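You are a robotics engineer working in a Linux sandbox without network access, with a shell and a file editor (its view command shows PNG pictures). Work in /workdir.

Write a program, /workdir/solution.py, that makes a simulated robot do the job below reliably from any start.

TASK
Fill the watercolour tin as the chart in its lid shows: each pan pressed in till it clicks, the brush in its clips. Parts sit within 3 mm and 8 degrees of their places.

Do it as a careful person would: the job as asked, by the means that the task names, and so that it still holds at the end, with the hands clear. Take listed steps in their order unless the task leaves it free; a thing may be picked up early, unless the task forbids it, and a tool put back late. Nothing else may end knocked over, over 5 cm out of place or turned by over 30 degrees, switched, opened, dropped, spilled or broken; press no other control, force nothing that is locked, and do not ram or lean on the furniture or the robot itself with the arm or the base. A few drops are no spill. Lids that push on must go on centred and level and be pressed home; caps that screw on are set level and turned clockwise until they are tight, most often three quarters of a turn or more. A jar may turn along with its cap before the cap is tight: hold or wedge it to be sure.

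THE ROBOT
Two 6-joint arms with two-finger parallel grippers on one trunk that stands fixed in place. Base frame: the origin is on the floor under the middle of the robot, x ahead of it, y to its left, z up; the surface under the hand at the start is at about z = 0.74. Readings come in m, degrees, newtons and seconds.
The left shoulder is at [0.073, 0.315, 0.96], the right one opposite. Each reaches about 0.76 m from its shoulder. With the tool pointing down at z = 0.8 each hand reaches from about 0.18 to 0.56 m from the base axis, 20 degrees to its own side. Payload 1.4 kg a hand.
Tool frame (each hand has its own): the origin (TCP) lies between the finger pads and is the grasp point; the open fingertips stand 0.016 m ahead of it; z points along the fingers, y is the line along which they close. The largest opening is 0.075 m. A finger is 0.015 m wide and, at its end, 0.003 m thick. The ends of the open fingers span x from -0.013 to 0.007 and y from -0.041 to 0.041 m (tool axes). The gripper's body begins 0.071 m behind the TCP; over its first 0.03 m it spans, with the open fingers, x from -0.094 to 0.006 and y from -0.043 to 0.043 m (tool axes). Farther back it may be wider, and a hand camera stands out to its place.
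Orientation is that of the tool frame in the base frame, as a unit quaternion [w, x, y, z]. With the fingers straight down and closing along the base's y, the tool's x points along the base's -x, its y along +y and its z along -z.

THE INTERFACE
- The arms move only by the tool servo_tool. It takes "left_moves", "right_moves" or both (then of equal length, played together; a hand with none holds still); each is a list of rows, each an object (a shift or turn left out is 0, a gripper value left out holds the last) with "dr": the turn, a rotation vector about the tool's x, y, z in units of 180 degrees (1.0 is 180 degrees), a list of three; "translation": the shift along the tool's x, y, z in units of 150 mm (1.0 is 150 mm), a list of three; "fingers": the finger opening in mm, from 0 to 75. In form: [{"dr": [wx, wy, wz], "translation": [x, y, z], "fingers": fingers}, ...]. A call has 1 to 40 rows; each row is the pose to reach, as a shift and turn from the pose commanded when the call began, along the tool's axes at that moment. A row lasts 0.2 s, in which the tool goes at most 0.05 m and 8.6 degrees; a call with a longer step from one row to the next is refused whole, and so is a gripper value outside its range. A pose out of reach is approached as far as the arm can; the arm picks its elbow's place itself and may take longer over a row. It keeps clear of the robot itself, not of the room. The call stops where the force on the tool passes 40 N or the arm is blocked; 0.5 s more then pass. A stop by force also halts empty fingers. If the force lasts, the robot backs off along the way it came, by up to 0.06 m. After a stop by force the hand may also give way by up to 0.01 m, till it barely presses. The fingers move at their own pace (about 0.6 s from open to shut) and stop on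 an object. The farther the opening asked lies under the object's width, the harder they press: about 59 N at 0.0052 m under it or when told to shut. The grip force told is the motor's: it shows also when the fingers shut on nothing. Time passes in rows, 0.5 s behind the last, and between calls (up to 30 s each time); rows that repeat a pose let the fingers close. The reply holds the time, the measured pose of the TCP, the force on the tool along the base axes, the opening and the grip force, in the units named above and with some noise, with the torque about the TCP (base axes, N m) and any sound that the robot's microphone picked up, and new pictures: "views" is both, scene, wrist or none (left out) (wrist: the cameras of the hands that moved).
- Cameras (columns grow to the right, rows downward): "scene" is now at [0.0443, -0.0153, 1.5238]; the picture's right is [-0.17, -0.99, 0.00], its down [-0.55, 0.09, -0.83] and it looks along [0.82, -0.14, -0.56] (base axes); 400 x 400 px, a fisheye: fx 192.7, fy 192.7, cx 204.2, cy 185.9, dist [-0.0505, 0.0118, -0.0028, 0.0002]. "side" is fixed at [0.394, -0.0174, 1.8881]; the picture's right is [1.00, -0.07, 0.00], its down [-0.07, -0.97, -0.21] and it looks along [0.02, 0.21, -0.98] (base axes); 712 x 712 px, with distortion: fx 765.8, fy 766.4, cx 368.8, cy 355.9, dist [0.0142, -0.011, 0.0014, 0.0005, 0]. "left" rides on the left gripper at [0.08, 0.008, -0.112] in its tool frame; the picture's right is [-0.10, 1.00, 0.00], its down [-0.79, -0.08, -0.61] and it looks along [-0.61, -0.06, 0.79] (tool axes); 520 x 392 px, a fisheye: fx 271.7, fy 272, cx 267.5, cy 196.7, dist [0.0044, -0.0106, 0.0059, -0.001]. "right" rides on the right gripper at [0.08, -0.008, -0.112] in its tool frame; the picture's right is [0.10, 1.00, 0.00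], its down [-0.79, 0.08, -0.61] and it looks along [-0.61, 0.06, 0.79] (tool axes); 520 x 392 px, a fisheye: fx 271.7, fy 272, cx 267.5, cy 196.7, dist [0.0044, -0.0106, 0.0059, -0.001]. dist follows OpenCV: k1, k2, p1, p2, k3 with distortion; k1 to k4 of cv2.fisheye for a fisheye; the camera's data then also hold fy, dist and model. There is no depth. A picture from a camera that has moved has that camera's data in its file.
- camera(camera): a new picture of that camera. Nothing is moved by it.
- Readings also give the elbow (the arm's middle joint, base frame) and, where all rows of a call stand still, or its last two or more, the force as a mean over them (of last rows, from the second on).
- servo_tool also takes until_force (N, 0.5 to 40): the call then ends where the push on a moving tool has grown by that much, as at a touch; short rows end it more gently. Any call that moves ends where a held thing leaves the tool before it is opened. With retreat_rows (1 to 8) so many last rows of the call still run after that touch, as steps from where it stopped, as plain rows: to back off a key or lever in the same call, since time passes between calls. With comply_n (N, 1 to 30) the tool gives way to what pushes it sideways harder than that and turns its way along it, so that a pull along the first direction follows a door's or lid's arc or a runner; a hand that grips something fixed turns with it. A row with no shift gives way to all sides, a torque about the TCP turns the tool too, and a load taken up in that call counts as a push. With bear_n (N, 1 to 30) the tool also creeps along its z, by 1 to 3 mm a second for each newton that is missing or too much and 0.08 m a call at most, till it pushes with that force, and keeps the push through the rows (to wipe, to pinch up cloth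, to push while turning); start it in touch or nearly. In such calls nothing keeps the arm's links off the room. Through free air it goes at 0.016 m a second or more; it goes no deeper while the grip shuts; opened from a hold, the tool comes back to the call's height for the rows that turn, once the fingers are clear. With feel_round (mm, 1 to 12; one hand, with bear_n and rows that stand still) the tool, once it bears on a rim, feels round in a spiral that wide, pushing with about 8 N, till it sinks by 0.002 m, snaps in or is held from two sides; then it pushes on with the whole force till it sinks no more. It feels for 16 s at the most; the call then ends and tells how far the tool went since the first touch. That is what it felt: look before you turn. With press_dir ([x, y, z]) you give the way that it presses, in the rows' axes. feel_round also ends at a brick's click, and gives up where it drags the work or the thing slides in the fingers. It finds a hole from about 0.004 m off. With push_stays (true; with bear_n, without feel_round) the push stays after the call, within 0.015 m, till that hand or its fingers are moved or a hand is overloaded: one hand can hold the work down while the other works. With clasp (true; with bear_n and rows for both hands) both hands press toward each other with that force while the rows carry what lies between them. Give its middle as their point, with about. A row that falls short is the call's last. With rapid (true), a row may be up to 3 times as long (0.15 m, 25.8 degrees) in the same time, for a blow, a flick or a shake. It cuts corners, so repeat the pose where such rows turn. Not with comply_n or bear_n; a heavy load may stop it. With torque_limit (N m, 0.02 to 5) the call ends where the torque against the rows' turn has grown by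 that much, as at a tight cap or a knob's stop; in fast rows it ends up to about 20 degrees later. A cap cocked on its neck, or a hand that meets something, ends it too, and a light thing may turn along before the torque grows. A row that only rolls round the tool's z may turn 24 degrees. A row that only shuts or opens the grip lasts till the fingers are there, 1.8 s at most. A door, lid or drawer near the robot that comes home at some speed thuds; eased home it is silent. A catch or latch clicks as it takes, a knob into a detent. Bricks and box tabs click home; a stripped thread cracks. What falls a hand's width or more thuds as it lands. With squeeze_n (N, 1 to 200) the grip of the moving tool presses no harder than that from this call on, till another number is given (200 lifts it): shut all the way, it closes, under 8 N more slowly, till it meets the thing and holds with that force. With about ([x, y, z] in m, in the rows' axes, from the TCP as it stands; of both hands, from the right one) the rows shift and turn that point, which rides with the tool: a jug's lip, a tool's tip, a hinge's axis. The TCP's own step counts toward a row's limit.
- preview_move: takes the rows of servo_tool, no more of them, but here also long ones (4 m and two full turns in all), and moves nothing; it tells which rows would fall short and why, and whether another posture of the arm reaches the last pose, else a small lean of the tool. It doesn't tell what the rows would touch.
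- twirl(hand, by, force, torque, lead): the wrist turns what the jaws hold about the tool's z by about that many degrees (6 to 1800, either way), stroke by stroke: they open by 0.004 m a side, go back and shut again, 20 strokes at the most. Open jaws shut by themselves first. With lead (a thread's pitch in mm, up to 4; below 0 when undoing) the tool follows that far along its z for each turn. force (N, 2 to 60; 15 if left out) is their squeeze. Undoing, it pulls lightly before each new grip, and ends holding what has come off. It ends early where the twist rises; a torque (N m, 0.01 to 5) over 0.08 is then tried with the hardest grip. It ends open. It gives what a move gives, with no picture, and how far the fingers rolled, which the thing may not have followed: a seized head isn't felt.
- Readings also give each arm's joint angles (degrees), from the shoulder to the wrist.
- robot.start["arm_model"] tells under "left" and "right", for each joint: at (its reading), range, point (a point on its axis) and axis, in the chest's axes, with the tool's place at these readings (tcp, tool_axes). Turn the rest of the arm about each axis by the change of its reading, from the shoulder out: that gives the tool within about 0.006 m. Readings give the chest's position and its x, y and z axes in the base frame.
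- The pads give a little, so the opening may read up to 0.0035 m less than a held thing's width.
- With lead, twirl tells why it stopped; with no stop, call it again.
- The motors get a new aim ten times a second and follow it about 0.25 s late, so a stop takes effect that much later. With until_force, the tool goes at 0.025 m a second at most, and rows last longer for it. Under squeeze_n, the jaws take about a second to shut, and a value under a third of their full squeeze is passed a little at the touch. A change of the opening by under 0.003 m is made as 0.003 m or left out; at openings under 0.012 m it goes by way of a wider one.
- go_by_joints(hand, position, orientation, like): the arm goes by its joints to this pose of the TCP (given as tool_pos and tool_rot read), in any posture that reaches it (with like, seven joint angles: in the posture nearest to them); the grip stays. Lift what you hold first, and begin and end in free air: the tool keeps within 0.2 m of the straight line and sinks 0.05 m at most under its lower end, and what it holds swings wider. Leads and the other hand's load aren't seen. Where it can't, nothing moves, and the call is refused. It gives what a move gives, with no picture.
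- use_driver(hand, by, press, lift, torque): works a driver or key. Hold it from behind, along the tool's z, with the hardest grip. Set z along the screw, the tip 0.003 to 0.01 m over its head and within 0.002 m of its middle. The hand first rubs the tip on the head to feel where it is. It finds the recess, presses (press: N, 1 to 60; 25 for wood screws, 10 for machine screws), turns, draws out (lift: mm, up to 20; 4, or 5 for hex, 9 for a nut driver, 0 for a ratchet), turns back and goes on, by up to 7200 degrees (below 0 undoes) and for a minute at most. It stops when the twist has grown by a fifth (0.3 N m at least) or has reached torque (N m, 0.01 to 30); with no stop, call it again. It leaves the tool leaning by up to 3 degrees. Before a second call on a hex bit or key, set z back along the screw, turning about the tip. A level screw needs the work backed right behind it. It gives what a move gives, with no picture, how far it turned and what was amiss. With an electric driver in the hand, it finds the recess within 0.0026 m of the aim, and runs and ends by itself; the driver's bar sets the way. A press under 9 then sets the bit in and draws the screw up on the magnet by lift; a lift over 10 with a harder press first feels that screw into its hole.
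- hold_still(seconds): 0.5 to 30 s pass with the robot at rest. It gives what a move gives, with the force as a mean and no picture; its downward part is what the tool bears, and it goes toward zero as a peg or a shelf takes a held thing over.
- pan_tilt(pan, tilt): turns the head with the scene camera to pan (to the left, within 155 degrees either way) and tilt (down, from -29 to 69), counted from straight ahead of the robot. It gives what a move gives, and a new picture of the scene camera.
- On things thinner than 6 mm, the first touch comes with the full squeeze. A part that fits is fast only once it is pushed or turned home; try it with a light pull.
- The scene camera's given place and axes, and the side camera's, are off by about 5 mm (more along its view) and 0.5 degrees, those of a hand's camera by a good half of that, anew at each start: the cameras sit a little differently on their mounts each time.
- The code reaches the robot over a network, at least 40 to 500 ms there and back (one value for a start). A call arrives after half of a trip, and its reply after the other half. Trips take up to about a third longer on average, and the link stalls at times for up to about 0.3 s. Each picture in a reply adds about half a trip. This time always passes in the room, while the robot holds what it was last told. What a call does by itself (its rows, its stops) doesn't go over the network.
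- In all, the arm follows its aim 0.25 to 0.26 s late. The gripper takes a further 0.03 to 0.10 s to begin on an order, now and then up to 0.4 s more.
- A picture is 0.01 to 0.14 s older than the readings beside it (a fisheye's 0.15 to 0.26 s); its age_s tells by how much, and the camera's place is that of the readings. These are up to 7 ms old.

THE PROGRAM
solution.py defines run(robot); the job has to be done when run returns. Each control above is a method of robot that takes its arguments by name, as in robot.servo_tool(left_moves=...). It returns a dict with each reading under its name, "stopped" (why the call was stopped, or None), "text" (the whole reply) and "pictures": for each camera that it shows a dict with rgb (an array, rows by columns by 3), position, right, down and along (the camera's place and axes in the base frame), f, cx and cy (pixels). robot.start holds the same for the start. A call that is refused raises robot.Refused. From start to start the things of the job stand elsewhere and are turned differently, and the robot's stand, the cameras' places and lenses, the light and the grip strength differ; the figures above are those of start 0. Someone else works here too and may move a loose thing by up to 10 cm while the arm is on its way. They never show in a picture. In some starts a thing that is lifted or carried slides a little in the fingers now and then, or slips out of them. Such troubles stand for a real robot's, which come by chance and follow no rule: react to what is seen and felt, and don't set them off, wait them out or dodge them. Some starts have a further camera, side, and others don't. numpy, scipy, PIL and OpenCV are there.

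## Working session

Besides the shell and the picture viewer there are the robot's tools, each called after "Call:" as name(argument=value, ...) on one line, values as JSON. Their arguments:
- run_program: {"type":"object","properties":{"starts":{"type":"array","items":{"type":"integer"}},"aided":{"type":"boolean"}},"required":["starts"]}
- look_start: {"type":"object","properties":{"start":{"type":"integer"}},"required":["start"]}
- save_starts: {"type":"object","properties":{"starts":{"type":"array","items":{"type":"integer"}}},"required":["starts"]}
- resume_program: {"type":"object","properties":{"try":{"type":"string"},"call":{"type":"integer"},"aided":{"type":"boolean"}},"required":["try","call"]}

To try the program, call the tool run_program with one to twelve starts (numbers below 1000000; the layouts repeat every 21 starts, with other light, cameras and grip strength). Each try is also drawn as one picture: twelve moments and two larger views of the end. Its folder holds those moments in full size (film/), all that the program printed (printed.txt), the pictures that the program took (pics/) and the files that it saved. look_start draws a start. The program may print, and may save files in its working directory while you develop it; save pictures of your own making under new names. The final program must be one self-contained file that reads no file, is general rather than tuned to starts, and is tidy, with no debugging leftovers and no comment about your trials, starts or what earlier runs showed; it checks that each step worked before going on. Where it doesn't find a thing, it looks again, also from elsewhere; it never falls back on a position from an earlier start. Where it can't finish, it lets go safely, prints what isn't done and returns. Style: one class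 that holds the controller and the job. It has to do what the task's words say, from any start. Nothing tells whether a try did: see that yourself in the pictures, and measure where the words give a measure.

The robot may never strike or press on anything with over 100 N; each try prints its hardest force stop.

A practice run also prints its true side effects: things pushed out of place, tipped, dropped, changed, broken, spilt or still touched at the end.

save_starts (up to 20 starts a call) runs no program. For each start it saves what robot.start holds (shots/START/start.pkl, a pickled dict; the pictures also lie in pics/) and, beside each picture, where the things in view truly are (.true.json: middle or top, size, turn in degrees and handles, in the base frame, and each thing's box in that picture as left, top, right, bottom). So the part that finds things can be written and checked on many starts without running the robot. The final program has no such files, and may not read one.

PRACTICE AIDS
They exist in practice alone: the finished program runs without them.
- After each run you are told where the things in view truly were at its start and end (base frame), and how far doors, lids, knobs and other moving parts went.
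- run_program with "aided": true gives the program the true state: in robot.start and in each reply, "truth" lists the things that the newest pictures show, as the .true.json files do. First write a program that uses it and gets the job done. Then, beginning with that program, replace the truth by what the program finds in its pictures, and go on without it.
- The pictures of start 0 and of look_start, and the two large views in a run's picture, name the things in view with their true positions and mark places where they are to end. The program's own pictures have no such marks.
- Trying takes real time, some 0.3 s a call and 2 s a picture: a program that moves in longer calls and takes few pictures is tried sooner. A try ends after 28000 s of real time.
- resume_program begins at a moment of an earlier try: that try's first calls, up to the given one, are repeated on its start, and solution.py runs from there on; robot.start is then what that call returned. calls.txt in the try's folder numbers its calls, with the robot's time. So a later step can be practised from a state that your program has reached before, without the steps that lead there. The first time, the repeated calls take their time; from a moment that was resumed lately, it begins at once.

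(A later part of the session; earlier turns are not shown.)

```bash
cd /workdir; sed -n 1,400p dev/p4.py
```

```text
from p3 import *


# ---------------------------------------------------------------- the job

BRUSH_SLOT = 8
GOALS = np.concatenate([WELLS, [CLIPS]])
PAN_TURNS, BRUSH_TURNS = spin(2, [0, np.pi]), spin(0, [0.0])
PAN_GRASPS = pinches((0, 90), np.arange(-30, 56, 5), 0.001)
DEEP_GRASPS = pinches((0, 90, 180, 270), np.arange(-40, 51, 5), -0.002)
BRUSH_GRASPS = pinches((0, 180), np.arange(-15, 41, 5), -0.002)
PAN_POKES = pokes((0, 90), np.arange(-20, 31, 5), 0.006)
# Ways of setting a pan down (turns about its x and y), and what speaks against each.
POSTURES = np.array([(0, 0, 0), (90, 0, 14), (-90, 0, 14), (0, 90, 10), (0, -90, 10)]
                    + [(s * a * k, s * a * (1 - k), a / 15) for a in (20, 35) for s in (-1, 1) for k in (0, 1)])
TIN_PARTS = ([(shift((0, s * 0.0445, 0.0065)), np.array([0.103, 0.0015, 0.0065])) for s in (-1, 1)]
             + [(shift((s * 0.1015, 0, 0.0065)), np.array([0.0015, 0.046, 0.0065])) for s in (-1, 1)]
             + [(shift((0, WELL_Y, 0.0045)), np.array([0.089, 0.0175, 0.0045]))])
SIGHT_LINE = np.linspace((0.075, 0, -0.105, 0.012), (0.012, 0, -0.003, 0.012), 8)
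ROBOT_BODY = [(shift((0, 0, 0.5)), np.array([0.155, 1, 0.355])), (shift((0, 0, 1)), np.array([0.11, 1, 1]))]
# What is estimated: for each arm six joint offsets and a twist of its base, then the tin's x, y and heading.
ARM_STATE = {"left": slice(0, 12), "right": slice(12, 24)}
ARM_UNITS = np.array([DEG] * 9 + [0.001] * 3)
ARM_MEAN = ARM_UNITS * (0, 0.3, 0.3, 0, 0, 0, 0, -0.45, 0, 0, 0, 1.5)
ARM_SPREAD = ARM_UNITS * (0.55, 0.4, 0.5, 1.8, 1.6, 1.8, 0.3, 0.3, 0.05, 12, 8, 1.5)
ARM_NOISE = np.diag([0.2 * DEG] * 3 + [0.0006] * 3) ** 2


def tin_pose(state):
    return shift(state[..., -3:] * (1, 1, 0) + TABLE * UP) @ spin(2, state[..., -1])


def nearest_turn(pose, turns, other):
    """Of the poses in which a thing looks the same, the one turned most like the other."""
    options = pose @ turns
    return options[(options[:, :3, :3] * other[:3, :3]).sum((1, 2)).argmax()]


def width(thing, grasp):
    return 2 * thing.half[np.abs(grasp[:3, 1]).argmax()]


class Job:
    """Moves the arms, keeps track of the things on the table and fills the tin."""

    def __init__(self, robot):
        self.robot, self.reply = robot, robot.start
        self.base = {hand: shift(np.add(robot.start["chest position"], at)) for hand, at in SHOULDER.items()}
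        self.mount, self.aim, self.drag = dict(CAMERA_MOUNT), {}, {hand: np.zeros(6) for hand in SHOULDER}
        self.state = np.r_[ARM_MEAN, ARM_MEAN, 0, 0, 0]
        self.doubt = np.diag(np.r_[ARM_SPREAD, ARM_SPREAD, 1, 1, 1]) ** 2
        self.hand, self.load, self.clicks, self.failed = None, None, 0, False
        self.edge, self.chart = WORK_AREA[1, 0], np.zeros((len(WELLS), WHITE))
        self.pans, self.brush, self.rests, self.lookouts = [], None, [], []
        self.seated, self.tries, self.pokes = set(), np.zeros(len(GOALS), int), np.zeros(len(GOALS), int)

    # ------------------------------------------------------------ where the arms are

    @property
    def tin(self):
        return tin_pose(self.state)

    def joints(self, hand):
        """The joint angles, sharpened by the tool's position and corrected for the joints' play."""
        q = (np.delete(self.reply[hand + "_joint angles"], 2) - JOINT_ZERO) * JOINT_SIGN[hand] * DEG
        slopes = jacobian(self.base[hand], q)
        off = self.reply[hand + "_tool_pos"] - place(forward(self.base[hand], q))
        q += slopes.T @ np.linalg.solve(slopes @ slopes.T + np.eye(3) / 16, off)
        return q - PLAY * np.clip((self.aim.get(hand, q) - q) / DEAD_BAND, -1, 1)

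    def tool(self, hand, q=None, state=None):
        """Where the tool truly is at joint angles q."""
        x = (self.state if state is None else state)[..., ARM_STATE[hand]]
        return forward(self.base[hand] @ twist(x[..., 6:]), (self.joints(hand) if q is None else q) + x[..., :6])

    def reach(self, hand, poses):
        """The joint angles that truly bring the tool to the poses."""
        x = self.state[ARM_STATE[hand]]
        return backward(self.base[hand] @ twist(x[6:]), poses) - x[:6]

    def learn(self, residuals, noise, gate=np.inf):
        """Improve the estimate of the arms and the tin by one Kalman step, unless the residuals are implausible."""
        r = residuals(self.state + 1e-6 * np.eye(len(self.state) + 1, len(self.state), -1))
        slopes = (r[1:] - r[0]).T / 1e-6
        weight = np.linalg.inv(slopes @ self.doubt @ slopes.T + noise)
        if r[0] @ weight @ r[0] > gate:
            return False
        gain = self.doubt @ slopes.T @ weight
        self.state = self.state - gain @ r[0]
        self.doubt = self.doubt - gain @ slopes @ self.doubt
        self.doubt = (self.doubt + self.doubt.T) / 2
        return True

    # ------------------------------------------------------------ moving

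    def anchor(self, hand):
        """Command the pose that the hand has, so that its aim is known."""
        self.aim[hand] = self.joints(hand)
        pose = forward(self.base[hand], self.aim[hand])
        self.reply = self.robot.go_by_joints(
            hand=hand, position=place(pose).tolist(), like=list(self.reply[hand + "_joint angles"]),
            orientation=np.roll(Rotation.from_matrix(pose[:3, :3]).as_quat(), 1).tolist())

    def play(self, aims, fingers=None, views="none"):
        """Send the working arm through a list of aims for its joints, in rows as short as need be."""
        hand, path = self.hand, [self.aim[self.hand]]
        for aim in np.clip(aims, JOINT_LOW, JOINT_HIGH):
            poses = forward(self.base[hand], np.linspace(path[-1], aim, 9))
            steps = untwist(inverse(poses[:-1]) @ poses[1:])
            count = int(8 * max(norm(steps[:, 3:]).max() / 0.044, norm(steps[:, :3]).max() / (7.7 * DEG))) + 1
            path += list(np.linspace(path[-1], aim, count + 1)[1:])
        while len(path) > 1:
            part, path = np.array(path[:41]), path[40:]
            poses = forward(self.base[hand], part)
            rows = [{"dr": (x[:3] / np.pi).tolist(), "translation": (x[3:] / 0.15).tolist()}
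                    for x in untwist(inverse(poses[0]) @ poses[1:])]
            if fingers is not None:
                rows[0]["fingers"] = float(min(1000 * fingers, 75))
            self.reply = self.robot.servo_tool(**{hand + "_moves": rows}, views=views)
            self.aim[hand] = part[-1]
            self.clicks += any(word in str(self.reply.get("heard")) for word in ("snap", "click"))
            if self.reply["stopped"] or "out of reach" in self.reply["text"]:
                del self.aim[hand]
                self.aim[hand] = self.joints(hand)
                raise RuntimeError(self.reply["stopped"] or "the arm fell short of its pose")

    def grip(self, opening):
        self.play([self.aim[self.hand]], opening)

    def lifted(self, q):
        """The joint angles raised till the hand and its load clear everything on and around the table."""
        balls = hand_balls(0.05)
        lowest = (apply(self.tool(self.hand, q), balls[:, :3])[:, 2] - balls[:, 3]).min()
        return rise(q, max(SAFE_HEIGHT + (0.012 if self.load else 0) - lowest, 0))

    def follow(self, path, fingers=None):
        """Move through joint angles, each joint's aim leading it by as much as it lags."""
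        q = self.joints(self.hand)
        lead, aims = self.aim[self.hand] - q, []
        for before, after in zip([q] + path, path):
            lead = np.where(np.abs(after - before) > 0.2 * DEG, np.choose(after > before, usual_lag(after)), lead)
            aims.append(after + lead)
        self.play(aims + aims[-1:], fingers)

    def climb(self, q):
        """The way from joint angles straight up to a safe height."""
        return list(np.linspace(q, self.lifted(q), 5))

    def travel(self, q, fingers=None):
        """Go up, across and straight down to joint angles; the fingers move only once the hand is up."""
        up, down = self.climb(self.joints(self.hand)), self.climb(q)[::-1]
        across = [self.lifted(between) for between in np.linspace(up[-1], down[0], 6)[1:-1]]
        if np.abs(up[-1] - up[0]).max() > DEG:
            self.follow(up[1:])
        self.follow((across if np.abs(up[-1] - down[0]).max() > 3 * DEG else []) + down, fingers)

    def use(self, hand):
        """Make this the working hand, after putting the other one out of the way."""
        if self.hand not in (hand, None):
            self.travel(np.array([42 if self.hand == "left" else -42, 5, 12, -17, 0, 0]) * DEG)
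        if hand not in (self.hand, None):
            self.anchor(hand)
        self.hand = hand

    def lead(self, q, forwards, share=1.0):
        """How far the aims must lead the joints to turn them one way, or a share of that."""
        lag = usual_lag(q)
        return lag.mean(0) + share * (np.choose(forwards, lag) + self.drag[self.hand] * (forwards == (RUN_UP > 0)) - lag.mean(0))

    def holding(self):
        """The aims, eased so that no joint is about to slip."""
        q = self.joints(self.hand)
        return np.clip(self.aim[self.hand], q + self.lead(q, False, 0.55), q + self.lead(q, True, 0.55))

    def settle(self, goal):
        """Move the joints finely. Those of the wrist stick and slip, so they always end with the same short run."""
        q = self.joints(self.hand)
        moving, start = np.abs(goal - q) > FINEST_STEP, goal - RUN_UP
        first, last = start > q, np.where(RUN_UP, RUN_UP > 0, goal > q)
        there, end = start + self.lead(q, first), goal + self.lead(q, last)
        count = min(3 + int(np.abs(start - q)[moving].max(initial=0) / (0.5 * DEG)), 12)
        aims = [*np.linspace(q + self.lead(q, first, 0.7), there, count), there,
                *np.linspace(start + self.lead(q, last), end, 5), end, end, goal + self.lead(q, last, 0.55)]
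        self.play(np.where(moving, aims, self.holding()))
        missed = np.clip(goal - self.joints(self.hand), -0.4 * DEG, 0.4 * DEG)
        self.drag[self.hand] += 0.25 * moving * (RUN_UP != 0) * (missed - 0.3 * self.drag[self.hand])

    def sunk(self, q, held, level):
        """The joint angles with the shoulder alone turned till a frame that rides with the tool is at a level."""
        q = q.copy()
        for _ in range(2):
            heights = (self.tool(self.hand, q + np.outer((0, 1e-4), np.eye(6)[1])) @ held)[:, 2, 3]
            q[1] += (level - heights[0]) * 1e-4 / (heights[1] - heights[0])
        return q

    def line_up(self, target, held, hover, slack):
        """Hover over the target so that a frame that rides with the tool is centred on it after sinking 4 mm.

        The swing and the elbow cannot be set finely, so the other joints make up for their small errors.
        """
        hand, fine = self.hand, [1, 3, 4, 5]
        gate = shift((hover - 0.004) * UP) @ target
        ideal = self.reach(hand, gate @ inverse(held))
        if leeway(ideal) < -DEG:
            raise RuntimeError("the place has gone out of reach")

        def errors(q):
            poses = self.tool(hand, q) @ held
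            return np.concatenate([place(poses) - place(gate), untwist(poses @ inverse(gate))[..., 2:3]], -1)

        for attempt in range(8):
            q = self.joints(hand)
            miss = errors(self.sunk(q, held, gate[2, 3]))
            if norm(miss * (1, 1, 0, 0.03)) < slack * (1 + attempt / 8) and abs(errors(q)[2] - 0.0045) < 0.0015 + slack:
                return
            goal = np.where(np.abs(ideal - q) > 1.5 * FINEST_STEP * (1, 0, 1, 0, 0, 0), ideal, q)
            for _ in range(3):
                near = errors(goal + np.vstack([np.zeros(6), 1e-5 * np.eye(6)[fine]]))
                goal[fine] -= np.linalg.solve((near[1:] - near[0]).T / 1e-5, near[0])
            self.settle(self.sunk(goal, held, gate[2, 3] + 0.0045))

    def sink(self, target, held):
        """Lower a frame that rides with the tool to the target's level, by the shoulder alone."""
        shoulder = np.arange(6) == 1
        for attempt in range(3):
            q, aim = self.joints(self.hand), self.aim[self.hand]
            way = self.sunk(q, held, target[2, 3] + 0.0005) - q
            if way[1] < (0.17 if attempt else 0.08) * DEG:
                return
            start, end = aim if attempt else q + self.lead(q, True, 0.7), q + way + self.lead(q, True)
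            aims = np.linspace(start, np.maximum(end, start + 0.17 * DEG), 3 + min(int(way[1] / (0.1 * DEG)), 10))
            self.play(np.where(shoulder, [*aims, aims[-1]], self.holding()))

    def push(self, q):
        """How far the joints' aims must lead them for each newton that the hand is to press down."""
        return -jacobian(self.base[self.hand], q)[..., 2, :] / STIFFNESS

    def press(self, forces):
        """Press straight down, harder and harder till something clicks, and ease off."""
        rest, q, clicks = self.aim[self.hand], self.joints(self.hand), self.clicks
        push = self.push(q)
        most = ((10.3 * DEG - (rest - q) * np.sign(push)) / (np.abs(push) + 1e-9)).min()
        for force in np.unique(np.minimum(forces, most)):
            self.play(np.linspace(self.aim[self.hand], rest + force * push, 5)[[1, 2, 3, 4, 4]])
            if self.clicks > clicks:
                break
        self.play(np.linspace(self.aim[self.hand], self.joints(self.hand), 7)[1:])

    # ------------------------------------------------------------ looking

    def view(self):
        """A picture from the working hand, with the hand and its load masked."""
        hand = self.hand
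        self.play([self.aim[hand]], views="wrist")
        view = make_view(self.reply["pictures"][hand], self.tool(hand) @ self.mount[hand])
        view.gap = self.reply[hand + "_finger_gap"]
        cover_hand(view, self.mount[hand], view.gap)
        classify(view)
        if self.load:
            self.check_load()
            self.track_load(view)
        return view

    def head_view(self):
        self.reply = self.robot.pan_tilt(pan=0, tilt=62)
        picture = self.reply["pictures"]["scene"]
        axes = Rotation.from_matrix(np.array([picture["right"], picture["down"], picture["along"]]).T)
        view = make_view(picture, frame(axes.as_matrix(), picture["position"]))
        classify(view)
        return view

    def look_at(self, point, roll=0.0, lean=0):
        """A view of a point from a safe height, the hand leaning outwards and rolling only as far as it must."""
        point = np.array([point[0], point[1], TABLE + 0.01])
        away = point - place(self.base[self.hand])
        rolls, leans = grid([np.clip(roll / DEG, -105, 105), 0, 50, -50, 100, -100], np.arange(lean, 66, 3)).T * DEG
        poses = (shift(point) @ spin(2, np.arctan2(away[1], away[0])) @ spin(1, -leans) @ spin(2, rolls)
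                 @ DOWN @ shift(np.outer(-0.14 / np.cos(leans), UP)))
        q = self.reach(self.hand, poses)
        fine = (leeway(q) > 6 * DEG) & (clearance(poses, hand_balls(0.075), ROBOT_BODY).min(1) > 0.02)
        if not fine.any():
            raise RuntimeError("there is no way to look at that place")
        lid, half = tin_boxes(self.tin)[1]
        blocked = hidden(point, place(poses @ self.mount[self.hand]), [(lid, half + 0.008)])
        best = np.where(fine, leans + 0.2 * np.abs(rolls - roll) + blocked, np.inf).argmin()
        self.travel(self.lifted(q[best]), None if self.load else 0.075)
        return self.view()

    def find_mount(self):
        """Measure where the working hand's camera sits, from its view of the fingers against the table."""
        side, best = 1 if self.hand == "left" else -1, 0.5
        for spot in ((0.36, 0.36 * side), (0.36, 0.22 * side), (0.42, 0.42 * side)):
            views = [self.look_at(spot, lean=10)]
            self.play([self.aim[self.hand]] * 4, 0.02)
            mount, share = fit_mount(views + [self.view()], CAMERA_MOUNT[self.hand])
            if share > best:
                self.mount[self.hand], best = mount, share
            if share > 0.75:
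                return

    def loosen_tin(self, distance, pose=None):
        """Allow for the tin having moved about this far, or having gone to a new pose."""
        self.doubt[-3:, -3:] += np.diag([distance, distance, 10 * distance]) ** 2
        if pose is not None:
            self.state[-3:] = pose[0, 3], pose[1, 3], np.arctan2(pose[1, 0], pose[0, 0])

    def see_tin(self, view, search=False):
        """The tin's pose as the view has it, or None. What the view shows also calibrates the arm and reads the chart."""
        fit = track_tin(view, self.tin)
        if search or (fit.shown > 110 and not fit.good):
            fits = [fit] + [track_tin(view, guess) for guess in search_tin(view)]
            fit = max(fits, key=lambda fit: fit.count * fit.sure)
        if not fit.good or (search and not fit.sure):
            return None
        hand, q, seen = self.hand, self.joints(self.hand), inverse(view.pose) @ fit.pose
        noise = np.linalg.inv(fit.stiffness) + ARM_NOISE

        def residuals(state):
            return untwist(inverse(self.tool(hand, q, state) @ self.mount[hand] @ seen) @ tin_pose(state))

        if not self.learn(residuals, noise, 25):
            if not fit.sure:
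                return None
            self.loosen_tin(0.03, fit.pose)
            if not self.learn(residuals, noise, 50):
                return None
        view.pose = self.tool(hand) @ self.mount[hand]
        tin = self.tin @ twist(-ARM_NOISE @ np.linalg.solve(noise, residuals(self.state)))
        if unit(place(view.pose) - place(tin @ CARD)) @ (tin @ CARD)[:3, 2] > 0.3 and not self.tries.any():
            self.chart += paint_costs(view, tin @ SQUARES)
        return tin

    def find_tin(self):
        """Look for the tin around its last place, then where the head sees it."""
        for attempt, roll in enumerate((0, 60, -60, 0, 90, -90)):
            if attempt % 2:
                self.use_head()
            if self.see_tin(self.look_at(place(self.tin), roll * DEG), True) is not None:
                return
        raise RuntimeError("the tin is not to be found")

    def use_head(self):
        """Get the hands out of the way and look for the tin and the table's far edge with the head."""
        hand = self.hand
        self.use(None)
        view = self.head_view()
        self.edge = far_edge(view)
        self.loosen_tin(0.03, search_tin(view)[0])
        self.use(hand)

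    def on_table(self, points):
        return (points[:, 0] > self.edge - 0.42) & (points[:, 0] < self.edge) & (np.abs(points[:, 1]) < 0.6)

    def in_tin(self, points):
        return (np.abs(apply(inverse(self.tin), points)[:, :2]) < (0.104, 0.047)).all(1)

    def masked(self, view, inside):
        """A copy of the view for finding things inside the tin or beside it, with the rest of the tin masked."""
        view, (tray, lid) = copy(view), tin_boxes(self.tin)
        view.free, view.ground, view.sought, view.wells = view.free.copy(), WOOD, range(WOOD), []
        cover_boxes(view, [lid] + (self.seated_boxes() if inside else [tray]))
        if inside:
            empty = [slot for slot in range(len(WELLS)) if slot not in self.seated]
            view.ground, view.sought = WHITE, [self.colours()[slot] for slot in empty if self.tries[slot]]
            view.wells = shift(0.001 * UP) @ self.tin @ WELLS[empty]
        return view

    def seated_boxes(self):
        return [(self.tin @ GOALS[slot], BRUSH if slot == BRUSH_SLOT else PAN) for slot in self.seated]

    def take_stock(self, view, around=None):
        """Note the pans and the brush that the view shows, or just those around a point, and forget what has gone."""
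        def wanted(points):
            return self.on_table(points) & (True if around is None else norm(points - around) < 0.13)

        self.see_tin(view)
        table, tray = self.masked(view, False), self.masked(view, True)
        fit = find_brush(tray, wanted) if BRUSH_SLOT not in self.seated else None
        if fit:
            self.note_brush(fit.pose, norm(place(fit.pose) - place(view.pose)))
        sightings = find_pans(table, lambda points: wanted(points) & ~self.in_tin(points))
        cover_boxes(tray, [(self.tin @ pose, half) for pose, half in TIN_PARTS[:4]] + ([(self.brush.pose, BRUSH)] if self.brush else []))
        sightings += find_pans(tray, lambda points: wanted(points) & self.in_tin(points))
        unseen = [pan for pan in self.pans if pan is not self.load]
        for sighting in sightings:
            line = unit(place(sighting.pose) - place(view.pose))
            offs = [place(pan.pose) - place(sighting.pose) for pan in unseen]
            same = [pan for pan, off in zip(unseen, offs) if norm(np.cross(off, line)) < 0.011 and norm(off) < 0.025]
            if not same:
                same = [SimpleNamespace(half=PAN, turns=PAN_TURNS, pose=sighting.pose, sightings=[], past=np.zeros(WHITE))]
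                self.pans += same
            unseen = [pan for pan in unseen if pan is not same[0]]
            self.note(same[0], sighting)
        for pan in unseen:
            if wanted(place(pan.pose)[None])[0] and norm(place(pan.pose) - place(view.pose)) < 0.31:
                twin = any(norm(place(pan.pose) - place(other.pose)) < 0.014 for other in self.pans if other is not pan)
                if twin or not self.measure(pan, view):
                    self.forget(pan)

    def note_brush(self, pose, distance):
```

```bash
cd /workdir; sed -n 400,900p dev/p4.py
```

```text
    def note_brush(self, pose, distance):
        """Keep the closest sighting of the brush, and where the rests are if it lies on them."""
        if not self.brush or distance < self.brush.distance or norm(place(pose) - place(self.brush.pose)) > 0.02:
            self.brush = SimpleNamespace(half=BRUSH, turns=BRUSH_TURNS, pose=pose, distance=distance)
            if not self.tries[BRUSH_SLOT] and pose[2, 3] > TABLE + 0.016:
                self.rests = [(pose @ shift((x, 0, -0.01)), np.array([0.004, 0.009, 0.01])) for x in (-0.033, 0.033)]

    def note(self, pan, sighting):
        """Add a sighting to what is known of a pan. One that lies flat does so at one of a few levels."""
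        pan.sightings = pan.sightings[-6:] + [sighting]
        pose, sightings = fuse(pan.sightings)
        pan.pose, pan.colour = nearest_turn(pose, PAN_TURNS, pan.pose), pan.past + sum(s.colour for s in sightings)
        eye = place(sighting.view.pose)
        line = unit(place(sightings[-1].pose) - eye)
        point = eye + line * (line @ (place(pose) - eye))
        bottom = point[2] - np.abs(pose[2, :3]) @ PAN - TABLE
        level = min(0, BOARD, key=lambda level: abs(level - bottom))
        if self.in_tin(point[None])[0]:
            on_others = any(norm(place(other) - point) < 0.022 for other, _ in self.seated_boxes())
            level = np.clip(bottom, 0.006, 0.017 if on_others else 0.0095)
        elif bottom > 0 and (resting(pose)[2] > DEG or abs(level - bottom) > 0.004):
            level = bottom
        pan.pose[:3, 3] = point + 0.9 * line * (level - bottom) / line[2]

    def forget(self, thing):
        self.pans = [pan for pan in self.pans if pan is not thing]
        if thing is self.brush:
            self.brush = None

    def measure(self, thing, view):
        """Bring a thing's pose up to date from a close view, unless that is blocked. Tells whether it is still there."""
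        view = self.masked(view, self.in_tin(place(thing.pose)[None])[0])
        if in_sight(view, project(view, apply(thing.pose, CORNERS * thing.half * 0.7))).mean() < 0.5:
            return True
        if thing is self.brush:
            fit = track_brush(view, thing.pose, (1e-5, 1e-5, 0.1, 0.006, 0.006, 0.006))
            thing.pose = fit.pose
            return fit.sides > 25
        sightings = judge_pans(view, refit_pan(view, thing.pose)[None])
        sightings = [s for s in sightings if s.misfit < 0.27 and (s.paint < 100 or s.colour.max() > 2)]
        sightings += find_pans(view, lambda points: norm(points - place(thing.pose)) < 0.02)
        sightings = [s for s in sightings if norm(place(s.pose) - place(thing.pose)) < 0.015]
        if sightings:
            self.note(thing, min(sightings, key=lambda s: s.cost))
        return bool(sightings)

    def lose(self, thing, near, why):
        """Give up what is known of a thing, so that it is looked for anew."""
        self.forget(thing)
        self.plan_search(near)
        raise RuntimeError(why)

    def check_load(self):
        """Make sure that the fingers still hold their load."""
        load, tool = self.load, self.tool(self.hand)
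        if abs(self.reply[self.hand + "_finger_gap"] + 0.0015 - width(load, inverse(load.held))) > 0.0035:
            self.load = None
            self.lose(load, place(tool), "the fingers do not hold the thing")

    def track_load(self, view):
        """See how the load sits in the fingers, and mask it."""
        load, tool = self.load, self.tool(self.hand)
        guess, across = tool @ load.grasped, np.abs(load.grasped[1, :3]) > 0.7
        spread = np.r_[np.where(across, 0.03, 0.004), np.where(across, 0.0004, 0.0012)]
        if load is self.brush:
            fit = track_brush(view, guess, spread * (0.01, 1, 1, 2, 1, 1))
            if fit.sides > 14:
                load.held = inverse(tool) @ fit.pose
        elif unit(place(view.pose) - place(guess)) @ guess[:3, 2] > 0.25:
            fit = track_paint(view, guess, load.colour.argmin(), spread)
            if fit.count > 7:
                load.held = inverse(tool) @ fit.pose
        cover(view, apply(inverse(view.pose) @ tool @ load.held, CORNERS * (load.half + 0.002)), 1)

    # ------------------------------------------------------------ planning

    def obstacles(self, but):
        """Everything that the hand must not touch on its way to a thing, as boxes."""
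        room = [(shift((0.5, 0, TABLE - 0.103)), np.array([1, 1, 0.1])),
                (shift((self.edge + 0.195, 0, 0.5)), np.array([0.2, 1, 0.352]))]
        tin = [(self.tin @ pose, half) for pose, half in TIN_PARTS] + tin_boxes(self.tin)[1:]
        loose = [(thing.pose, thing.half) for thing in self.pans + [self.brush] if thing and thing is not but]
        return ROBOT_BODY + room + tin + self.seated_boxes() + self.rests + loose

    def rate(self, hand, thing, poses, grasps, extra=0.0, pressing=False):
        """The cost of each grasp (last axis) at each pose of a thing: the lower, the more room and the better the view."""
        tools = poses[..., None, :, :] @ grasps
        q = self.reach(hand, tools)
        slant = np.arccos(np.clip(tools[..., 2, :3] @ (0.55, 0, -0.835), -1, 1)) / DEG
        cost = extra + 3 * np.exp(-np.abs(leeway(q)) / (5 * DEG)) + (np.maximum(slant - 35, 0) / 20) ** 2
        cost = np.where(leeway(q) > 3 * DEG, cost, np.inf)
        cost[cost > np.sort(cost, None)[:300][-1]] = np.inf
        boxes, widths = self.obstacles(thing), np.array([width(thing, grasp) for grasp in grasps])
        for size in np.unique(widths):
            these = np.isfinite(cost) & (widths == size)
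            balls = hand_balls(size + 0.011)
            path = self.tool(hand, rise(q[these][:, None], np.array([0, 0.012, 0.03, 0.055, 0.085, 0.12])))
            room = clearance(path, balls, boxes).min(1)
            fingers, body = room[:, balls[:, 2] > -0.07].min(1), room[:, balls[:, 2] <= -0.07].min(1)
            cost[these] += np.where((fingers > -0.001) & (body > 0.001),
                                    3 * np.exp(-fingers / 0.002) + 8 * np.exp(-body / 0.005), np.inf)
        these = np.isfinite(cost)
        above = self.tool(hand, rise(q[these][:, None], np.array([0.008, 0.03])))
        cost[these] += 2.5 * (clearance(above, SIGHT_LINE, tin_boxes(self.tin)[1:]).min(2) < 0).sum(1)
        if pressing:
            these = np.isfinite(cost)
            lead = -18 * jacobian(self.base[hand], q[these])[:, 2] / STIFFNESS
            free = clearance(forward(self.base[hand], q[these] + lead), hand_balls(0.03), ROBOT_BODY).min(1) > 0
            cost[these] += np.where(free, norm(lead[:, 3:] / (6 * DEG)) ** 2 + (lead[:, 1] / (7 * DEG)) ** 4, np.inf)
        return cost

    def grasps(self, thing, pose):
        """The grasps for a thing that lies at a pose, in its own frame, and what speaks against each."""
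        if thing is self.brush:
            return BRUSH_GRASPS, 0.0
        if pose[2, 2] > 0.57:
            return PAN_GRASPS, 3 * np.abs(PAN_GRASPS[:, 0, 1])
        axis = np.abs(pose[2, :3]).argmax()
        up = np.eye(3)[axis] * np.sign(pose[2, axis])
        across = np.eye(3)[axis - 1]
        return frame(np.stack([across, np.cross(up, across), up], 1)) @ DEEP_GRASPS, 0.0

    def stops(self, thing, goal):
        """Poses on the free table where a thing can be set down, and the cost of taking it from each to its goal."""
        spots = grid(self.edge - np.array([0.33, 0.295]), np.arange(-0.3, 0.31, 0.05), [TABLE + thing.half[2]])
        room = clearance(shift(spots + 0.02 * UP), np.zeros((1, 4)), self.obstacles(thing)[4:])[:, 0]
        stops = (shift(spots[room > thing.half.max() + 0.02])[:, None] @ spin(2, np.arange(0, 360, 30) * DEG)).reshape(-1, 4, 4)
        grasps, extra = self.grasps(thing, np.eye(4))
        onward = np.full(len(stops), 30.0)
        for hand in self.base:
            put = self.rate(hand, thing, goal @ thing.turns, grasps, extra, True).min(0)
            best = np.argsort(put)[:2]
            onward = np.minimum(onward, self.rate(hand, thing, stops[:, None] @ thing.turns, grasps[best], put[best]).min((1, 2)))
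        return stops, onward

    def plan(self, thing, slot, direct=True):
        """The best hand, grasp and pose to set the thing at: in its slot, or on the table to be taken anew from there.

        If the thing is in the hand already, only the pose is left to choose.
        """
        goal, offers, plans = shift(0.003 * UP) @ self.tin @ GOALS[slot], [], []
        if thing is self.load:
            offers.append((self.hand, inverse(thing.held)[None], np.zeros(1)))
        else:
            grasps, extra = self.grasps(thing, thing.pose)
            for hand in self.base:
                take = self.rate(hand, thing, thing.pose @ thing.turns, grasps, extra + 0.3 * (hand != self.hand))
                offers.append((hand, thing.turns[take.argmin(0)] @ grasps, take.min(0)))

        def consider(hand, grasps, poses, cost, final):
            *where, which = np.unravel_index(cost.argmin(), cost.shape)
            plans.append(SimpleNamespace(cost=cost.min(), hand=hand, grasp=grasps[which], pose=poses[tuple(where)], final=final))

        for hand, grasps, take in offers:
            poses = goal @ thing.turns
            consider(hand, grasps, poses, self.rate(hand, thing, poses, grasps, take + (0 if direct else np.inf), True), True)
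        if min(plan.cost for plan in plans) > 8:
            stops, onward = self.stops(thing, goal)
            postures = POSTURES[:1 if thing is self.brush else None]
            leans = spin(0, postures[:, 0] * DEG) @ spin(1, postures[:, 1] * DEG)
            leans[:, 2, 3] = np.abs(leans[:, 2, :3]) @ thing.half - thing.half[2] + 0.0015
            poses = stops[:, None, None] @ leans[:, None] @ thing.turns
            for hand, grasps, take in offers if len(stops) else []:
                best = np.argsort(take)[:16]
                extra = 4 + onward[:, None, None, None] + postures[:, 2, None, None] + take[best]
                consider(hand, grasps[best], poses, self.rate(hand, thing, poses, grasps[best], extra), False)
        plan = min(plans, key=lambda plan: plan.cost)
        if not np.isfinite(plan.cost):
            raise RuntimeError("there is no way to take the thing to its place")
        return plan

    def colours(self):
        """The paint that the chart shows for each well."""
        return linear_sum_assignment(self.chart)[1]

    def assign(self):
        """The loose thing for each slot that is still empty, as far as it is known."""
        colours = list(self.colours())
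        left = [paint for paint in range(WHITE) if paint not in [colours[slot] for slot in self.seated - {BRUSH_SLOT}]]
        costs = np.array([pan.colour - pan.colour.min() for pan in self.pans]).reshape(-1, WHITE)
        certainty = np.sort(costs, 1)[:, 1]
        gains = 3 + 0.2 * np.minimum(certainty, 25)[:, None] - costs[:, left] + 0.1 * np.isin(left, colours)
        pairs = [(i, left[k]) for i, k in zip(*linear_sum_assignment(np.maximum(gains, 0), True)) if gains[i, k] > 0]
        known = [paint for i, paint in pairs if certainty[i] > 2.5]
        no_doubt = not self.lookouts or all(paint in known or paint in colours for paint in left)
        things = {colours.index(paint): self.pans[i] for i, paint in pairs if paint in colours and (paint in known or no_doubt)}
        if self.brush and BRUSH_SLOT not in self.seated:
            things[BRUSH_SLOT] = self.brush
        return things

    # ------------------------------------------------------------ the steps of the job

    def prepare(self):
        """Calibrate the cameras and the arms on the tin, read its chart and look over the table."""
        for hand in self.base:
            side = 1 if hand == "left" else -1
            reference = backward(self.base[hand], shift((0.44, 0.3 * side, 0.79)) @ DOWN)
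            self.learn(lambda state: place(self.tool(hand, reference, state)) - (0.44, 0.3 * side, 0.792), 0.0025 ** 2 * np.eye(3))
            self.use(hand)
            self.find_mount()
        self.use_head()
        for hand in reversed(self.base):
            self.use(hand)
            self.find_tin()
            for roll, lean, along in ((75, 0, 0.04), (0, 28, 0), (-75, 0, -0.04)):
                self.see_tin(self.look_at(place(self.tin @ shift((along, 0, 0))), roll * DEG, lean))
            for x, y in ((0.1, 0.13), (0.24, 0.13), (0.24, 0.29), (0.1, 0.29)):
                self.take_stock(self.look_at((self.edge - x, y if hand == "left" else -y)))
        for roll, along in grid((-100, -50, 0, 50, 100), (-0.05, 0.05)):
            if np.sort(self.chart, 1)[:, 1].min() > 7:
                break
            self.use("left" if self.tin[1, 3] > 0 else "right")
            self.see_tin(self.look_at(place(self.tin @ shift((along, 0.03, 0))), roll * DEG))
        self.plan_search(place(self.tin))

    def plan_search(self, near):
        """List the places to look at for a missing thing, the nearest first."""
        places = grid(self.edge - np.array([0.08, 0.21, 0.34]), np.arange(-0.4, 0.41, 0.16), (0, 80, -80))
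        self.lookouts = sorted(places, key=lambda at: norm(at[:2] - near[:2]) + 0.15 * (at[2] != 0))

    def inspect(self, slot, thing, hand, tool):
        """Look at a thing again, from above the pose from which it is to be handled. Gives the thing for the slot."""
        self.use(hand)
        self.take_stock(self.look_at(place(thing.pose), self.reach(hand, tool)[5]), place(thing.pose))
        found = self.assign().get(slot)
        if not found or norm(place(found.pose) - place(thing.pose)) > 0.05:
            raise RuntimeError("the thing is not where it was, or has another colour")
        return found

    def fetch(self, slot, thing):
        """Take a thing into the fingers, measuring it again on the way down."""
        plan = self.plan(thing, slot)
        thing = self.inspect(slot, thing, plan.hand, thing.pose @ plan.grasp)
        plan = self.plan(thing, slot)
        self.use(plan.hand)
        held = inverse(plan.grasp)
        self.travel(rise(self.reach(self.hand, thing.pose @ plan.grasp), 0.035), width(thing, plan.grasp) + 0.012)
        above = np.abs(thing.pose[2, :3]) @ thing.half + thing.pose[2, 3] - apply(thing.pose @ plan.grasp, [0.016 * UP])[0, 2]
        for hover, slack in ((min(above, 0.018) + 0.006, 0.002), (0.004, 0.001)):
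            before = thing.pose
            if not self.measure(thing, self.view()):
                self.lose(thing, place(before), "the thing is not where it was")
            if norm(untwist(inverse(before) @ thing.pose)[:3]) > 15 * DEG:
                raise RuntimeError("the thing lies otherwise than it seemed")
            self.line_up(thing.pose, held, hover, slack)
        self.sink(thing.pose, held)
        held = inverse(self.tool(self.hand)) @ thing.pose
        self.grip(0)
        axis = held[:3, np.abs(held[1, :3]).argmax()]
        square = Rotation.from_rotvec(np.cross(axis, (0, np.sign(axis[1]), 0))).as_matrix()
        thing.held = thing.grasped = frame(square @ held[:3, :3], place(held) * (1, 0, 1))
        self.load, thing.slot, thing.attempts = thing, slot, 0
        self.pokes[slot] = 0
        self.check_load()

    def deliver(self):
        """Carry the load to its slot and press it home, or set it down on the table for another grasp."""
        thing = self.load
        thing.attempts += 1
        plan = self.plan(thing, thing.slot, thing.attempts < 3)
        view = self.look_at(place(plan.pose), self.reach(self.hand, plan.pose @ plan.grasp)[5])
        self.loosen_tin(0.001)
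        if not plan.final:
            self.take_stock(view, place(plan.pose))
        elif self.see_tin(view) is None:
            self.find_tin()
        plan = self.plan(thing, thing.slot, thing.attempts < 3)
        self.travel(rise(self.reach(self.hand, plan.pose @ plan.grasp), 0.03))
        if not plan.final:
            self.line_up(plan.pose, thing.held, 0.008, 0.003)
            self.sink(shift(-0.001 * UP) @ plan.pose, thing.held)
            return self.let_go()
        for attempt in range(3):
            if attempt:
                self.follow(list(rise(self.joints(self.hand), np.array([0.006, 0.012, 0.018]))))
            clicks = self.clicks
            goal = self.lower(thing, thing.slot, plan.pose, ((0.016, 0.0015), (0.0085, 0.0008), (0.0085, 0.0007)))
            self.check_load()
            if thing is self.brush:
                self.press((6, 11))
                break
            height = (self.tool(self.hand) @ thing.held)[2, 3] - goal[2, 3]
            too_deep = apply(inverse(thing.held), FINGERTIP)[:, 2].min() < -0.001
            self.press((8,) if too_deep else (8, 14, 19))
            if self.clicks > clicks:
                self.seat(thing.slot, thing)
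            if self.clicks > clicks or height < 0.002 or too_deep:
                break
        self.let_go()

    def lower(self, thing, slot, pose, hovers):
        """Line the hand up over a slot, looking again at each height, and lower it. Gives the slot's pose."""
        for hover, slack in hovers:
            tin = self.see_tin(self.view())
            goal = nearest_turn((self.tin if tin is None else tin) @ GOALS[slot], thing.turns, pose)
            if norm(place(goal) - place(pose)) > 0.012:
                raise RuntimeError("the tin has moved")
            self.line_up(goal, thing.held, hover, slack)
        self.sink(goal, thing.held)
        return goal

    def in_well(self, slot, pan):
        """Whether a pan lies in or on its well, so that a push would send it home."""
        off = untwist(inverse(nearest_turn(self.tin @ WELLS[slot], PAN_TURNS, pan.pose)) @ pan.pose)
        return norm(off[3:5]) < 0.004 and abs(off[5]) < 0.007 and norm(off[:3]) < 15 * DEG

    def in_clips(self, view):
        """Whether the view shows the brush in its clips, centred and the right way round."""
        tin = self.see_tin(view)
        if tin is None:
            return False
        fit = track_brush(view, tin @ CLIPS, (1e-5, 1e-5, 0.03, 0.01, 0.003, 0.0002))
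        return fit.sides > 35 and fit.ends == 2 and norm(place(fit.pose) - place(tin @ CLIPS)) < 0.002

    def poke(self, slot, pan):
        """Press a pan that lies in its well home with the fingertips."""
        self.pokes[slot] += 1
        poses = self.tin @ WELLS[slot] @ PAN_TURNS
        costs = np.array([self.rate(hand, pan, poses, PAN_POKES, 2.0 * (hand != self.hand), True) for hand in self.base])
        which, turn, tool = np.unravel_index(costs.argmin(), costs.shape)
        if not np.isfinite(costs.min()):
            raise RuntimeError("there is no way to press the pan home")
        self.use(list(self.base)[which])
        pan.held, clicks = inverse(PAN_POKES[tool]), self.clicks
        self.travel(rise(self.reach(self.hand, poses[turn] @ PAN_POKES[tool]), 0.03), 0.012)
        self.lower(pan, slot, poses[turn], ((0.012, 0.002), (0.008, 0.0012)))
        self.press((8, 14, 19, 24))
        if self.clicks > clicks:
            self.seat(slot, pan)
        else:
            self.review(pan)

    def seat(self, slot, thing):
        self.seated.add(slot)
        self.forget(thing)

    def let_go(self):
        """Open the fingers; unless the load has clicked home, see how it lies then."""
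        thing, self.load = self.load, None
        thing.pose = resting(self.tool(self.hand) @ thing.held)[0]
        self.grip(self.reply[self.hand + "_finger_gap"] + 0.009)
        if thing.slot not in self.seated:
            self.review(thing)

    def review(self, thing):
        """Measure a thing anew after touching it."""
        self.plan_search(place(thing.pose))
        if thing is self.brush:
            thing.distance = np.inf
        else:
            thing.sightings, thing.past = [], np.minimum(thing.colour - thing.colour.min(), 8)
        view = self.look_at(place(thing.pose), self.joints(self.hand)[5])
        if thing is self.brush and self.in_clips(view):
            self.seat(BRUSH_SLOT, thing)
        else:
            self.take_stock(view, place(thing.pose))

    def recover(self):
        """After a failed step: lift the hand, settle its aim and see whether it still has its load."""
        self.follow(self.climb(self.joints(self.hand)))
        self.anchor(self.hand)
        if self.load:
            self.check_load()

    def advance(self):
        """Do the next piece of work. Tells whether there was any."""
        empty = [slot for slot in range(len(GOALS)) if slot not in self.seated and self.tries[slot] < 7]
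        things = self.assign()
        ready = [slot for slot in empty if slot in things and (slot != BRUSH_SLOT or len(empty) == 1 or not self.lookouts)]
        if self.load:
            self.deliver()
        elif ready:
            slot = min(ready, key=lambda slot: (self.tries[slot], things[slot].pose[1, 3] * (1 if self.hand == "right" else -1) > 0))
            self.tries[slot] += 1
            self.plan_search(place(things[slot].pose))
            if slot != BRUSH_SLOT and self.in_well(slot, things[slot]) and self.pokes[slot] < 2:
                self.poke(slot, things[slot])
            else:
                self.fetch(slot, things[slot])
        elif empty and self.lookouts:
            x, y, roll = self.lookouts.pop(0)
            if abs(y) > 0.1:
                self.use("left" if y > 0 else "right")
            self.take_stock(self.look_at((x, y), roll * DEG))
        else:
            return False
        return True

    def attempt(self, step, *arguments):
        """Take a step, first recovering if the last one failed. Gives its result, or True if it fails."""
        try:
            if self.failed and self.hand:
                self.recover()
            self.failed = False
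            return step(*arguments)
        except (RuntimeError, ValueError, self.robot.Refused) as trouble:
            print("A step failed:", trouble)
            self.failed = True
            return True

    def set_aside(self):
        """Put the load down on the table."""
        if self.load:
            self.load.attempts = 3
            self.deliver()

    def run(self):
        for _ in range(3):
            if not self.attempt(self.prepare):
                break
        for _ in range(0 if self.failed else 90):
            if not self.attempt(self.advance):
                break
        for step in (self.set_aside, lambda: self.use(None)):
            if self.attempt(step):
                self.attempt(step)
        names = [NAMES[paint] + " pan" for paint in self.colours()] + ["brush"]
        missing = [name for slot, name in enumerate(names) if slot not in self.seated]
        print("Not in place: " + ", ".join(missing) if missing else "The tin is filled.")


def run(robot):
    Job(robot).run()
```

```bash
cd /workdir; cat dev/p2.py
```

```text
from p1 import *


# ---------------------------------------------------------------- pictures

LINEAR = ((np.arange(256) / 255) ** 2.2).astype(np.float32)
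CAMERA_MOUNT = {"left": twist((-0.4966, -0.5474, 1.6017, 0.0801, 0.0078, -0.1108)),
                "right": twist((-0.5338, -0.4838, 1.4155, 0.08, -0.0079, -0.1115))}


def make_view(picture, pose):
    """A fisheye picture with its lens, its pose and the mask of pixels that show the room."""
    rgb = np.asarray(picture["rgb"], np.uint8)
    view = SimpleNamespace(rgb=rgb, pose=pose, focal=np.array([picture["f"], picture["fy"]]),
                           centre=np.array([picture["cx"], picture["cy"]]), dist=picture["dist"],
                           free=np.zeros(rgb.shape[:2], np.uint8))
    view.free[2:-2, 2:-2] = 1
    rows, columns = np.indices(rgb.shape[:2])
    view.free[np.hypot(columns - view.centre[0], rows - view.centre[1]) > 1.02 * view.focal[0]] = 0
    return view


def lens(view, angle):
    square = angle ** 2
    return 1 + square * np.polyval(view.dist[3::-1], square)


def pixels(view, points):
    """Where points given in the camera's frame show."""
    radius = np.hypot(points[..., 0], points[..., 1]) + 1e-12
    angle = np.minimum(np.arctan2(radius, points[..., 2]), 1.5)
    return points[..., :2] * (angle * lens(view, angle) / radius)[..., None] * view.focal + view.centre


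def rays(view, uv):
    """The directions of pixels in the camera's frame."""
    m = (uv - view.centre) / view.focal
    radius = angle = norm(m) + 1e-12
    for _ in range(5):
        angle = radius / lens(view, angle)
    return np.concatenate([m * (np.sin(angle) / radius)[..., None], np.cos(angle)[..., None]], -1)


def project(view, points):
    """Where points given in the base frame show."""
    return pixels(view, (points - place(view.pose)) @ view.pose[:3, :3])


def sample(image, uv, method=cv2.INTER_LINEAR):
    """The image at pixels uv (any shape); zero outside it."""
    flat = uv.reshape(-1, 2).astype(np.float32)
    padded = np.resize(flat, (len(flat) // 512 + 1, 512, 2))
    values = cv2.remap(image, padded, None, method).reshape((-1,) + image.shape[2:])
    return values[:len(flat)].reshape(uv.shape[:-1] + image.shape[2:])


def in_sight(view, uv):
    return sample(view.free, uv, cv2.INTER_NEAREST) > 0


def cover(view, points, grow=0):
    """Take the outline of points (camera frame) out of the view's free pixels."""
    hull = cv2.convexHull(np.round(pixels(view, points)).astype(np.int32))
    cv2.fillConvexPoly(view.free, hull, 0)
    cv2.polylines(view.free, [hull], True, 0, 1 + 2 * grow)


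def cover_boxes(view, boxes):
    """Mask boxes (pose in the base frame, half size)."""
    for pose, half in boxes:
        cover(view, apply(inverse(view.pose) @ pose, grid(*[np.linspace(-h, h, 2 + int(h / 0.02)) for h in half])), 1)


def cover_hand(view, mount, gap):
    """Mask the fingers and the gripper's body."""
    for side in (-1, 1):
        outline = [(x, side * (gap / 2 + y), z) for z, thick in ((0.016, 0.0025), (-0.01, 0.0075), (-0.058, 0.028))
                   for x in (z - 0.02, 0.0065) for y in (0, thick)]
        cover(view, apply(inverse(mount), outline[:8]), 2)
        cover(view, apply(inverse(mount), outline[4:]), 2)
    cover(view, apply(inverse(mount), grid((-0.094, 0.008), (-0.06, 0, 0.06), (-0.066, -0.1))), 4)


def hidden(eye, points, boxes):
    """Which points lie behind one of the boxes as seen from the eye."""
    behind = np.zeros(len(points), bool)
    for pose, half in boxes:
        start, ends = apply(inverse(pose), [eye])[0], apply(inverse(pose), points)
        times = (np.array([-half, half])[:, None] - start) / (ends - start + 1e-12)
        enter, leave = times.min(0).max(-1), times.max(0).min(-1)
        behind |= (enter < leave) & (enter < 0.995) & (leave > 0)
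    return behind


def find_edges(image, uv, normals, reach):
    """The offset along each normal to the steepest rise of the image, and the rise's contrast."""
    steps = np.arange(-reach - 1.5, reach + 1.6, 0.5)
    along = normals[:, ::-1] * (-1, 1)
    lines = uv[:, None, None] + normals[:, None, None] * steps[:, None, None] + along[:, None, None] * [[-1], [0], [1]]
    profile = sample(image, lines, cv2.INTER_CUBIC).mean(2)
    rise, steps = profile[:, 2:] - profile[:, :-2], steps[1:-1]
    row = np.arange(len(uv))
    k = (rise * np.exp(-0.5 * (steps / reach) ** 2))[:, 2:-2].argmax(1) + 2
    before, peak, after = rise[row, k - 1], rise[row, k], rise[row, k + 1]
    offset = np.clip(0.5 * (before - after) / np.minimum(before - 2 * peak + after, -1e-9), -1, 1)
    return steps[k] + 0.5 * offset, peak / (profile[row, k + 1] + 0.01)


def edge_normals(view, pose, edges):
    """Pixels of edge points (point, tangent, bright side), and normals towards the bright side."""
    uv, ahead, bright = pixels(view, apply(pose, edges[0] + 1e-4 * np.array([0 * edges[1], edges[1], edges[2]])))
    normals = unit((ahead - uv)[:, ::-1] * (-1, 1))
    return uv, normals * np.sign(((bright - uv) * normals).sum(-1))[:, None]


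def edge_points(segments):
    """Points, tangents and bright sides along segments (start, end, bright side, count)."""
    rows = [(np.add(a, np.subtract(b, a) * (i + 0.5) / n), unit(np.subtract(b, a)), side)
            for a, b, side, n in segments for i in range(n)]
    return np.array(rows, float).transpose(1, 0, 2)


def least_squares(residuals, steps, spread, offset=0.0, scale=1.0, rounds=3):
    """Robust Gauss-Newton about zero, with a prior of the given spread about -offset."""
    x = np.zeros(len(steps))
    for _ in range(rounds):
        r = residuals(x + np.vstack([np.zeros(len(x)), np.diag(steps)]))
        slopes = (r[1:] - r[0]) / np.reshape(steps, (-1, 1))
        weighted = slopes / (scale ** 2 + r[0] ** 2)
        stiffness = weighted @ slopes.T + np.diag(1 / np.square(spread))
        tries = x - np.outer([0.5, 1, 2, 4], np.linalg.solve(stiffness, weighted @ r[0] + (x + offset) / np.square(spread)))
        costs = np.log1p((residuals(tries) / scale) ** 2).sum(1) + norm((tries + offset) / spread) ** 2
        x = tries[costs.argmin()]
    return x, stiffness


# ---------------------------------------------------------------- the tin

FLOOR, WELL_Y, WELL_PITCH, CLIP_Y = 0.0054, 0.0085, 0.022, -0.03
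WELL_X = (np.arange(8) - 3.5) * WELL_PITCH
CARD = LID @ shift((0, 0, -0.0059))
SQUARES = CARD @ shift(grid(WELL_X, [0.056], [0]))
WELLS = shift(grid(WELL_X, [WELL_Y], [0.011]))
CLIPS = shift((0, CLIP_Y, 0.012))
PAN_ROW = (shift((0, WELL_Y, 0.011)), np.array([0.088, 0.016, 0.007]))


def tin_edges(eye):
    """The tin's borders between black and white that show from the eye (tin frame)."""
    tray, card = [], []
    for s in (-1, 1):
        z = FLOOR if s * eye[0] < 0.1 else 0.013
        tray.append(((s * 0.1001, -0.037, z), (s * 0.1001, 0.037, z), (-s, 0, 0), 18))
        z = FLOOR if s * eye[1] < 0.043 else 0.013
        tray.append(((-0.094, s * 0.043, z), (0.094, s * 0.043, z), (0, -s, 0), 32))
        if s * eye[0] < 0.1:
            tray.append(((s * 0.103, -0.037, 0.013), (s * 0.103, 0.037, 0.013), (s, 0, 0), 8))
        if s * eye[0] < 0.09:
            card.append(((s * 0.0979, 0.012, 0), (s * 0.0979, 0.08, 0), (-s, 0, 0), 10))
        for x in WELL_X:
            u = 0.056 + s * 0.0159
            card.append(((x + s * 0.0097, 0.043, 0), (x + s * 0.0097, 0.069, 0), (s, 0, 0), 4))
            card.append(((x - 0.007, u, 0), (x + 0.007, u, 0), (0, s, 0), 3))
    if eye[1] < 0.043:
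        tray.append(((-0.094, -0.0463, 0.013), (0.094, -0.0463, 0.013), (0, -1, 0), 16))
    card.append(((-0.09, 0.0077, 0), (0.09, 0.0077, 0), (0, 1, 0), 16))
    edges = edge_points(tray)
    edges = edges[:, ~hidden(eye, edges[0], [PAN_ROW, (LID @ shift((0, 0.052, -0.004)), np.array([0.106, 0.046, 0.008]))])]
    if unit(eye - place(SQUARES[3])) @ CARD[:3, 2] > 0.2:
        chart = edge_points(card) @ CARD[:3, :3].T
        chart[0] += place(CARD)
        edges = np.concatenate([edges, chart[:, ~hidden(eye, chart[0], [PAN_ROW])]], 1)
    return edges


def track_tin(view, guess, reaches=(7, 5, 3, 2, 1.5)):
    """Fit the tin's edges. The fit is good if most of them match, and sure if those of an end do too."""
    image = cv2.GaussianBlur(LINEAR[view.rgb.min(2)], (0, 0), 0.7)
    start = pose = inverse(view.pose) @ guess
    for reach in reaches:
        edges = tin_edges(place(inverse(pose)))
        uv, normals = edge_normals(view, pose, edges)
        shown = in_sight(view, uv) & in_sight(view, uv + 3 * normals) & in_sight(view, uv - 3 * normals)
        if shown.sum() < 30:
            return SimpleNamespace(pose=guess, shown=0, count=0, good=False, sure=False)
        points, uv, normals = edges[0, shown], uv[shown], normals[shown]
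        offset, contrast = find_edges(image, uv, normals, reach)
        clear = contrast > 0.12

        def residuals(x):
            moved = pixels(view, apply(pose @ twist(x), points[clear])) - uv[clear]
            return (moved * normals[clear]).sum(-1) - offset[clear] + 0.1

        x, stiffness = least_squares(residuals, [1e-4] * 3 + [1e-5] * 3, [0.03] * 3 + [0.01] * 3,
                                     untwist(inverse(start) @ pose), reach / 4)
        good = np.abs(residuals(x)) < 0.7
        pose = pose @ twist(x)
    fit = SimpleNamespace(pose=view.pose @ pose, shown=len(points), count=good.sum(), stiffness=stiffness)
    ends = np.abs(points[:, 0]) > 0.1
    fit.good = fit.count > max(0.6 * fit.shown, 40)
    fit.sure = fit.good and good[ends[clear]].sum() > max(0.5 * ends.sum(), 5)
    return fit


# ---------------------------------------------------------------- the fingers

def finger_edges(gap):
    """The fingers' outline as their own camera sees it (tool frame)."""
    segments = []
    for s in (-1, 1):
        outer, inner = np.array([[(6.5, 2.9, 16), (6.5, 7.7, -11.2), (6.8, 19.5, -40)],
                                 [(-6.6, 0, 16), (-27.3, 0.5, -10), (-46.7, 2.1, -30)]]) * (1e-3, s * 1e-3, 1e-3)
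        tip = np.array([(0.0065, s * 0.0009, 0.016), (0.0065, s * 0.002, 0.016)])
        for line, side, count in ((outer, (0, s, 0), 8), (inner, (0, -s, 0), 6), (tip, (0, 0, 1), 3)):
            line = line + (0, s * gap / 2, 0)
            segments += [(a, b, side, count) for a, b in zip(line, line[1:])]
    return edge_points(segments)


def fit_mount(views, nominal):
    """Where the camera sits on the hand, from views of the fingers at different openings; and the share that fits."""
    images = [cv2.GaussianBlur(LINEAR[view.rgb].mean(2), (0, 0), 0.7) for view in views]
    start = pose = inverse(nominal)
    for reach in (7, 5, 3, 2, 1.5, 1.5):
        found = []
        for view, image in zip(views, images):
            edges = finger_edges(view.gap)
            uv, normals = edge_normals(view, pose, edges)
            offset, contrast = find_edges(image, uv, normals, reach)
            found.append((edges[0], uv + offset[:, None] * normals, normals, contrast > 0.2))
        points, uv, normals, clear = map(np.concatenate, zip(*found))

        def residuals(x):
            return ((pixels(views[0], apply(twist(x) @ pose, points)) - uv) * normals).sum(-1)[..., clear]

        x, _ = least_squares(residuals, [1e-4] * 3 + [1e-5] * 3, [0.005] * 3 + [0.002, 0.002, 0.003],
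                             untwist(pose @ inverse(start)), reach / 5)
        share = (np.abs(residuals(x)) < 0.4).sum() / len(points)
        pose = twist(x) @ pose
    return inverse(pose), share
```

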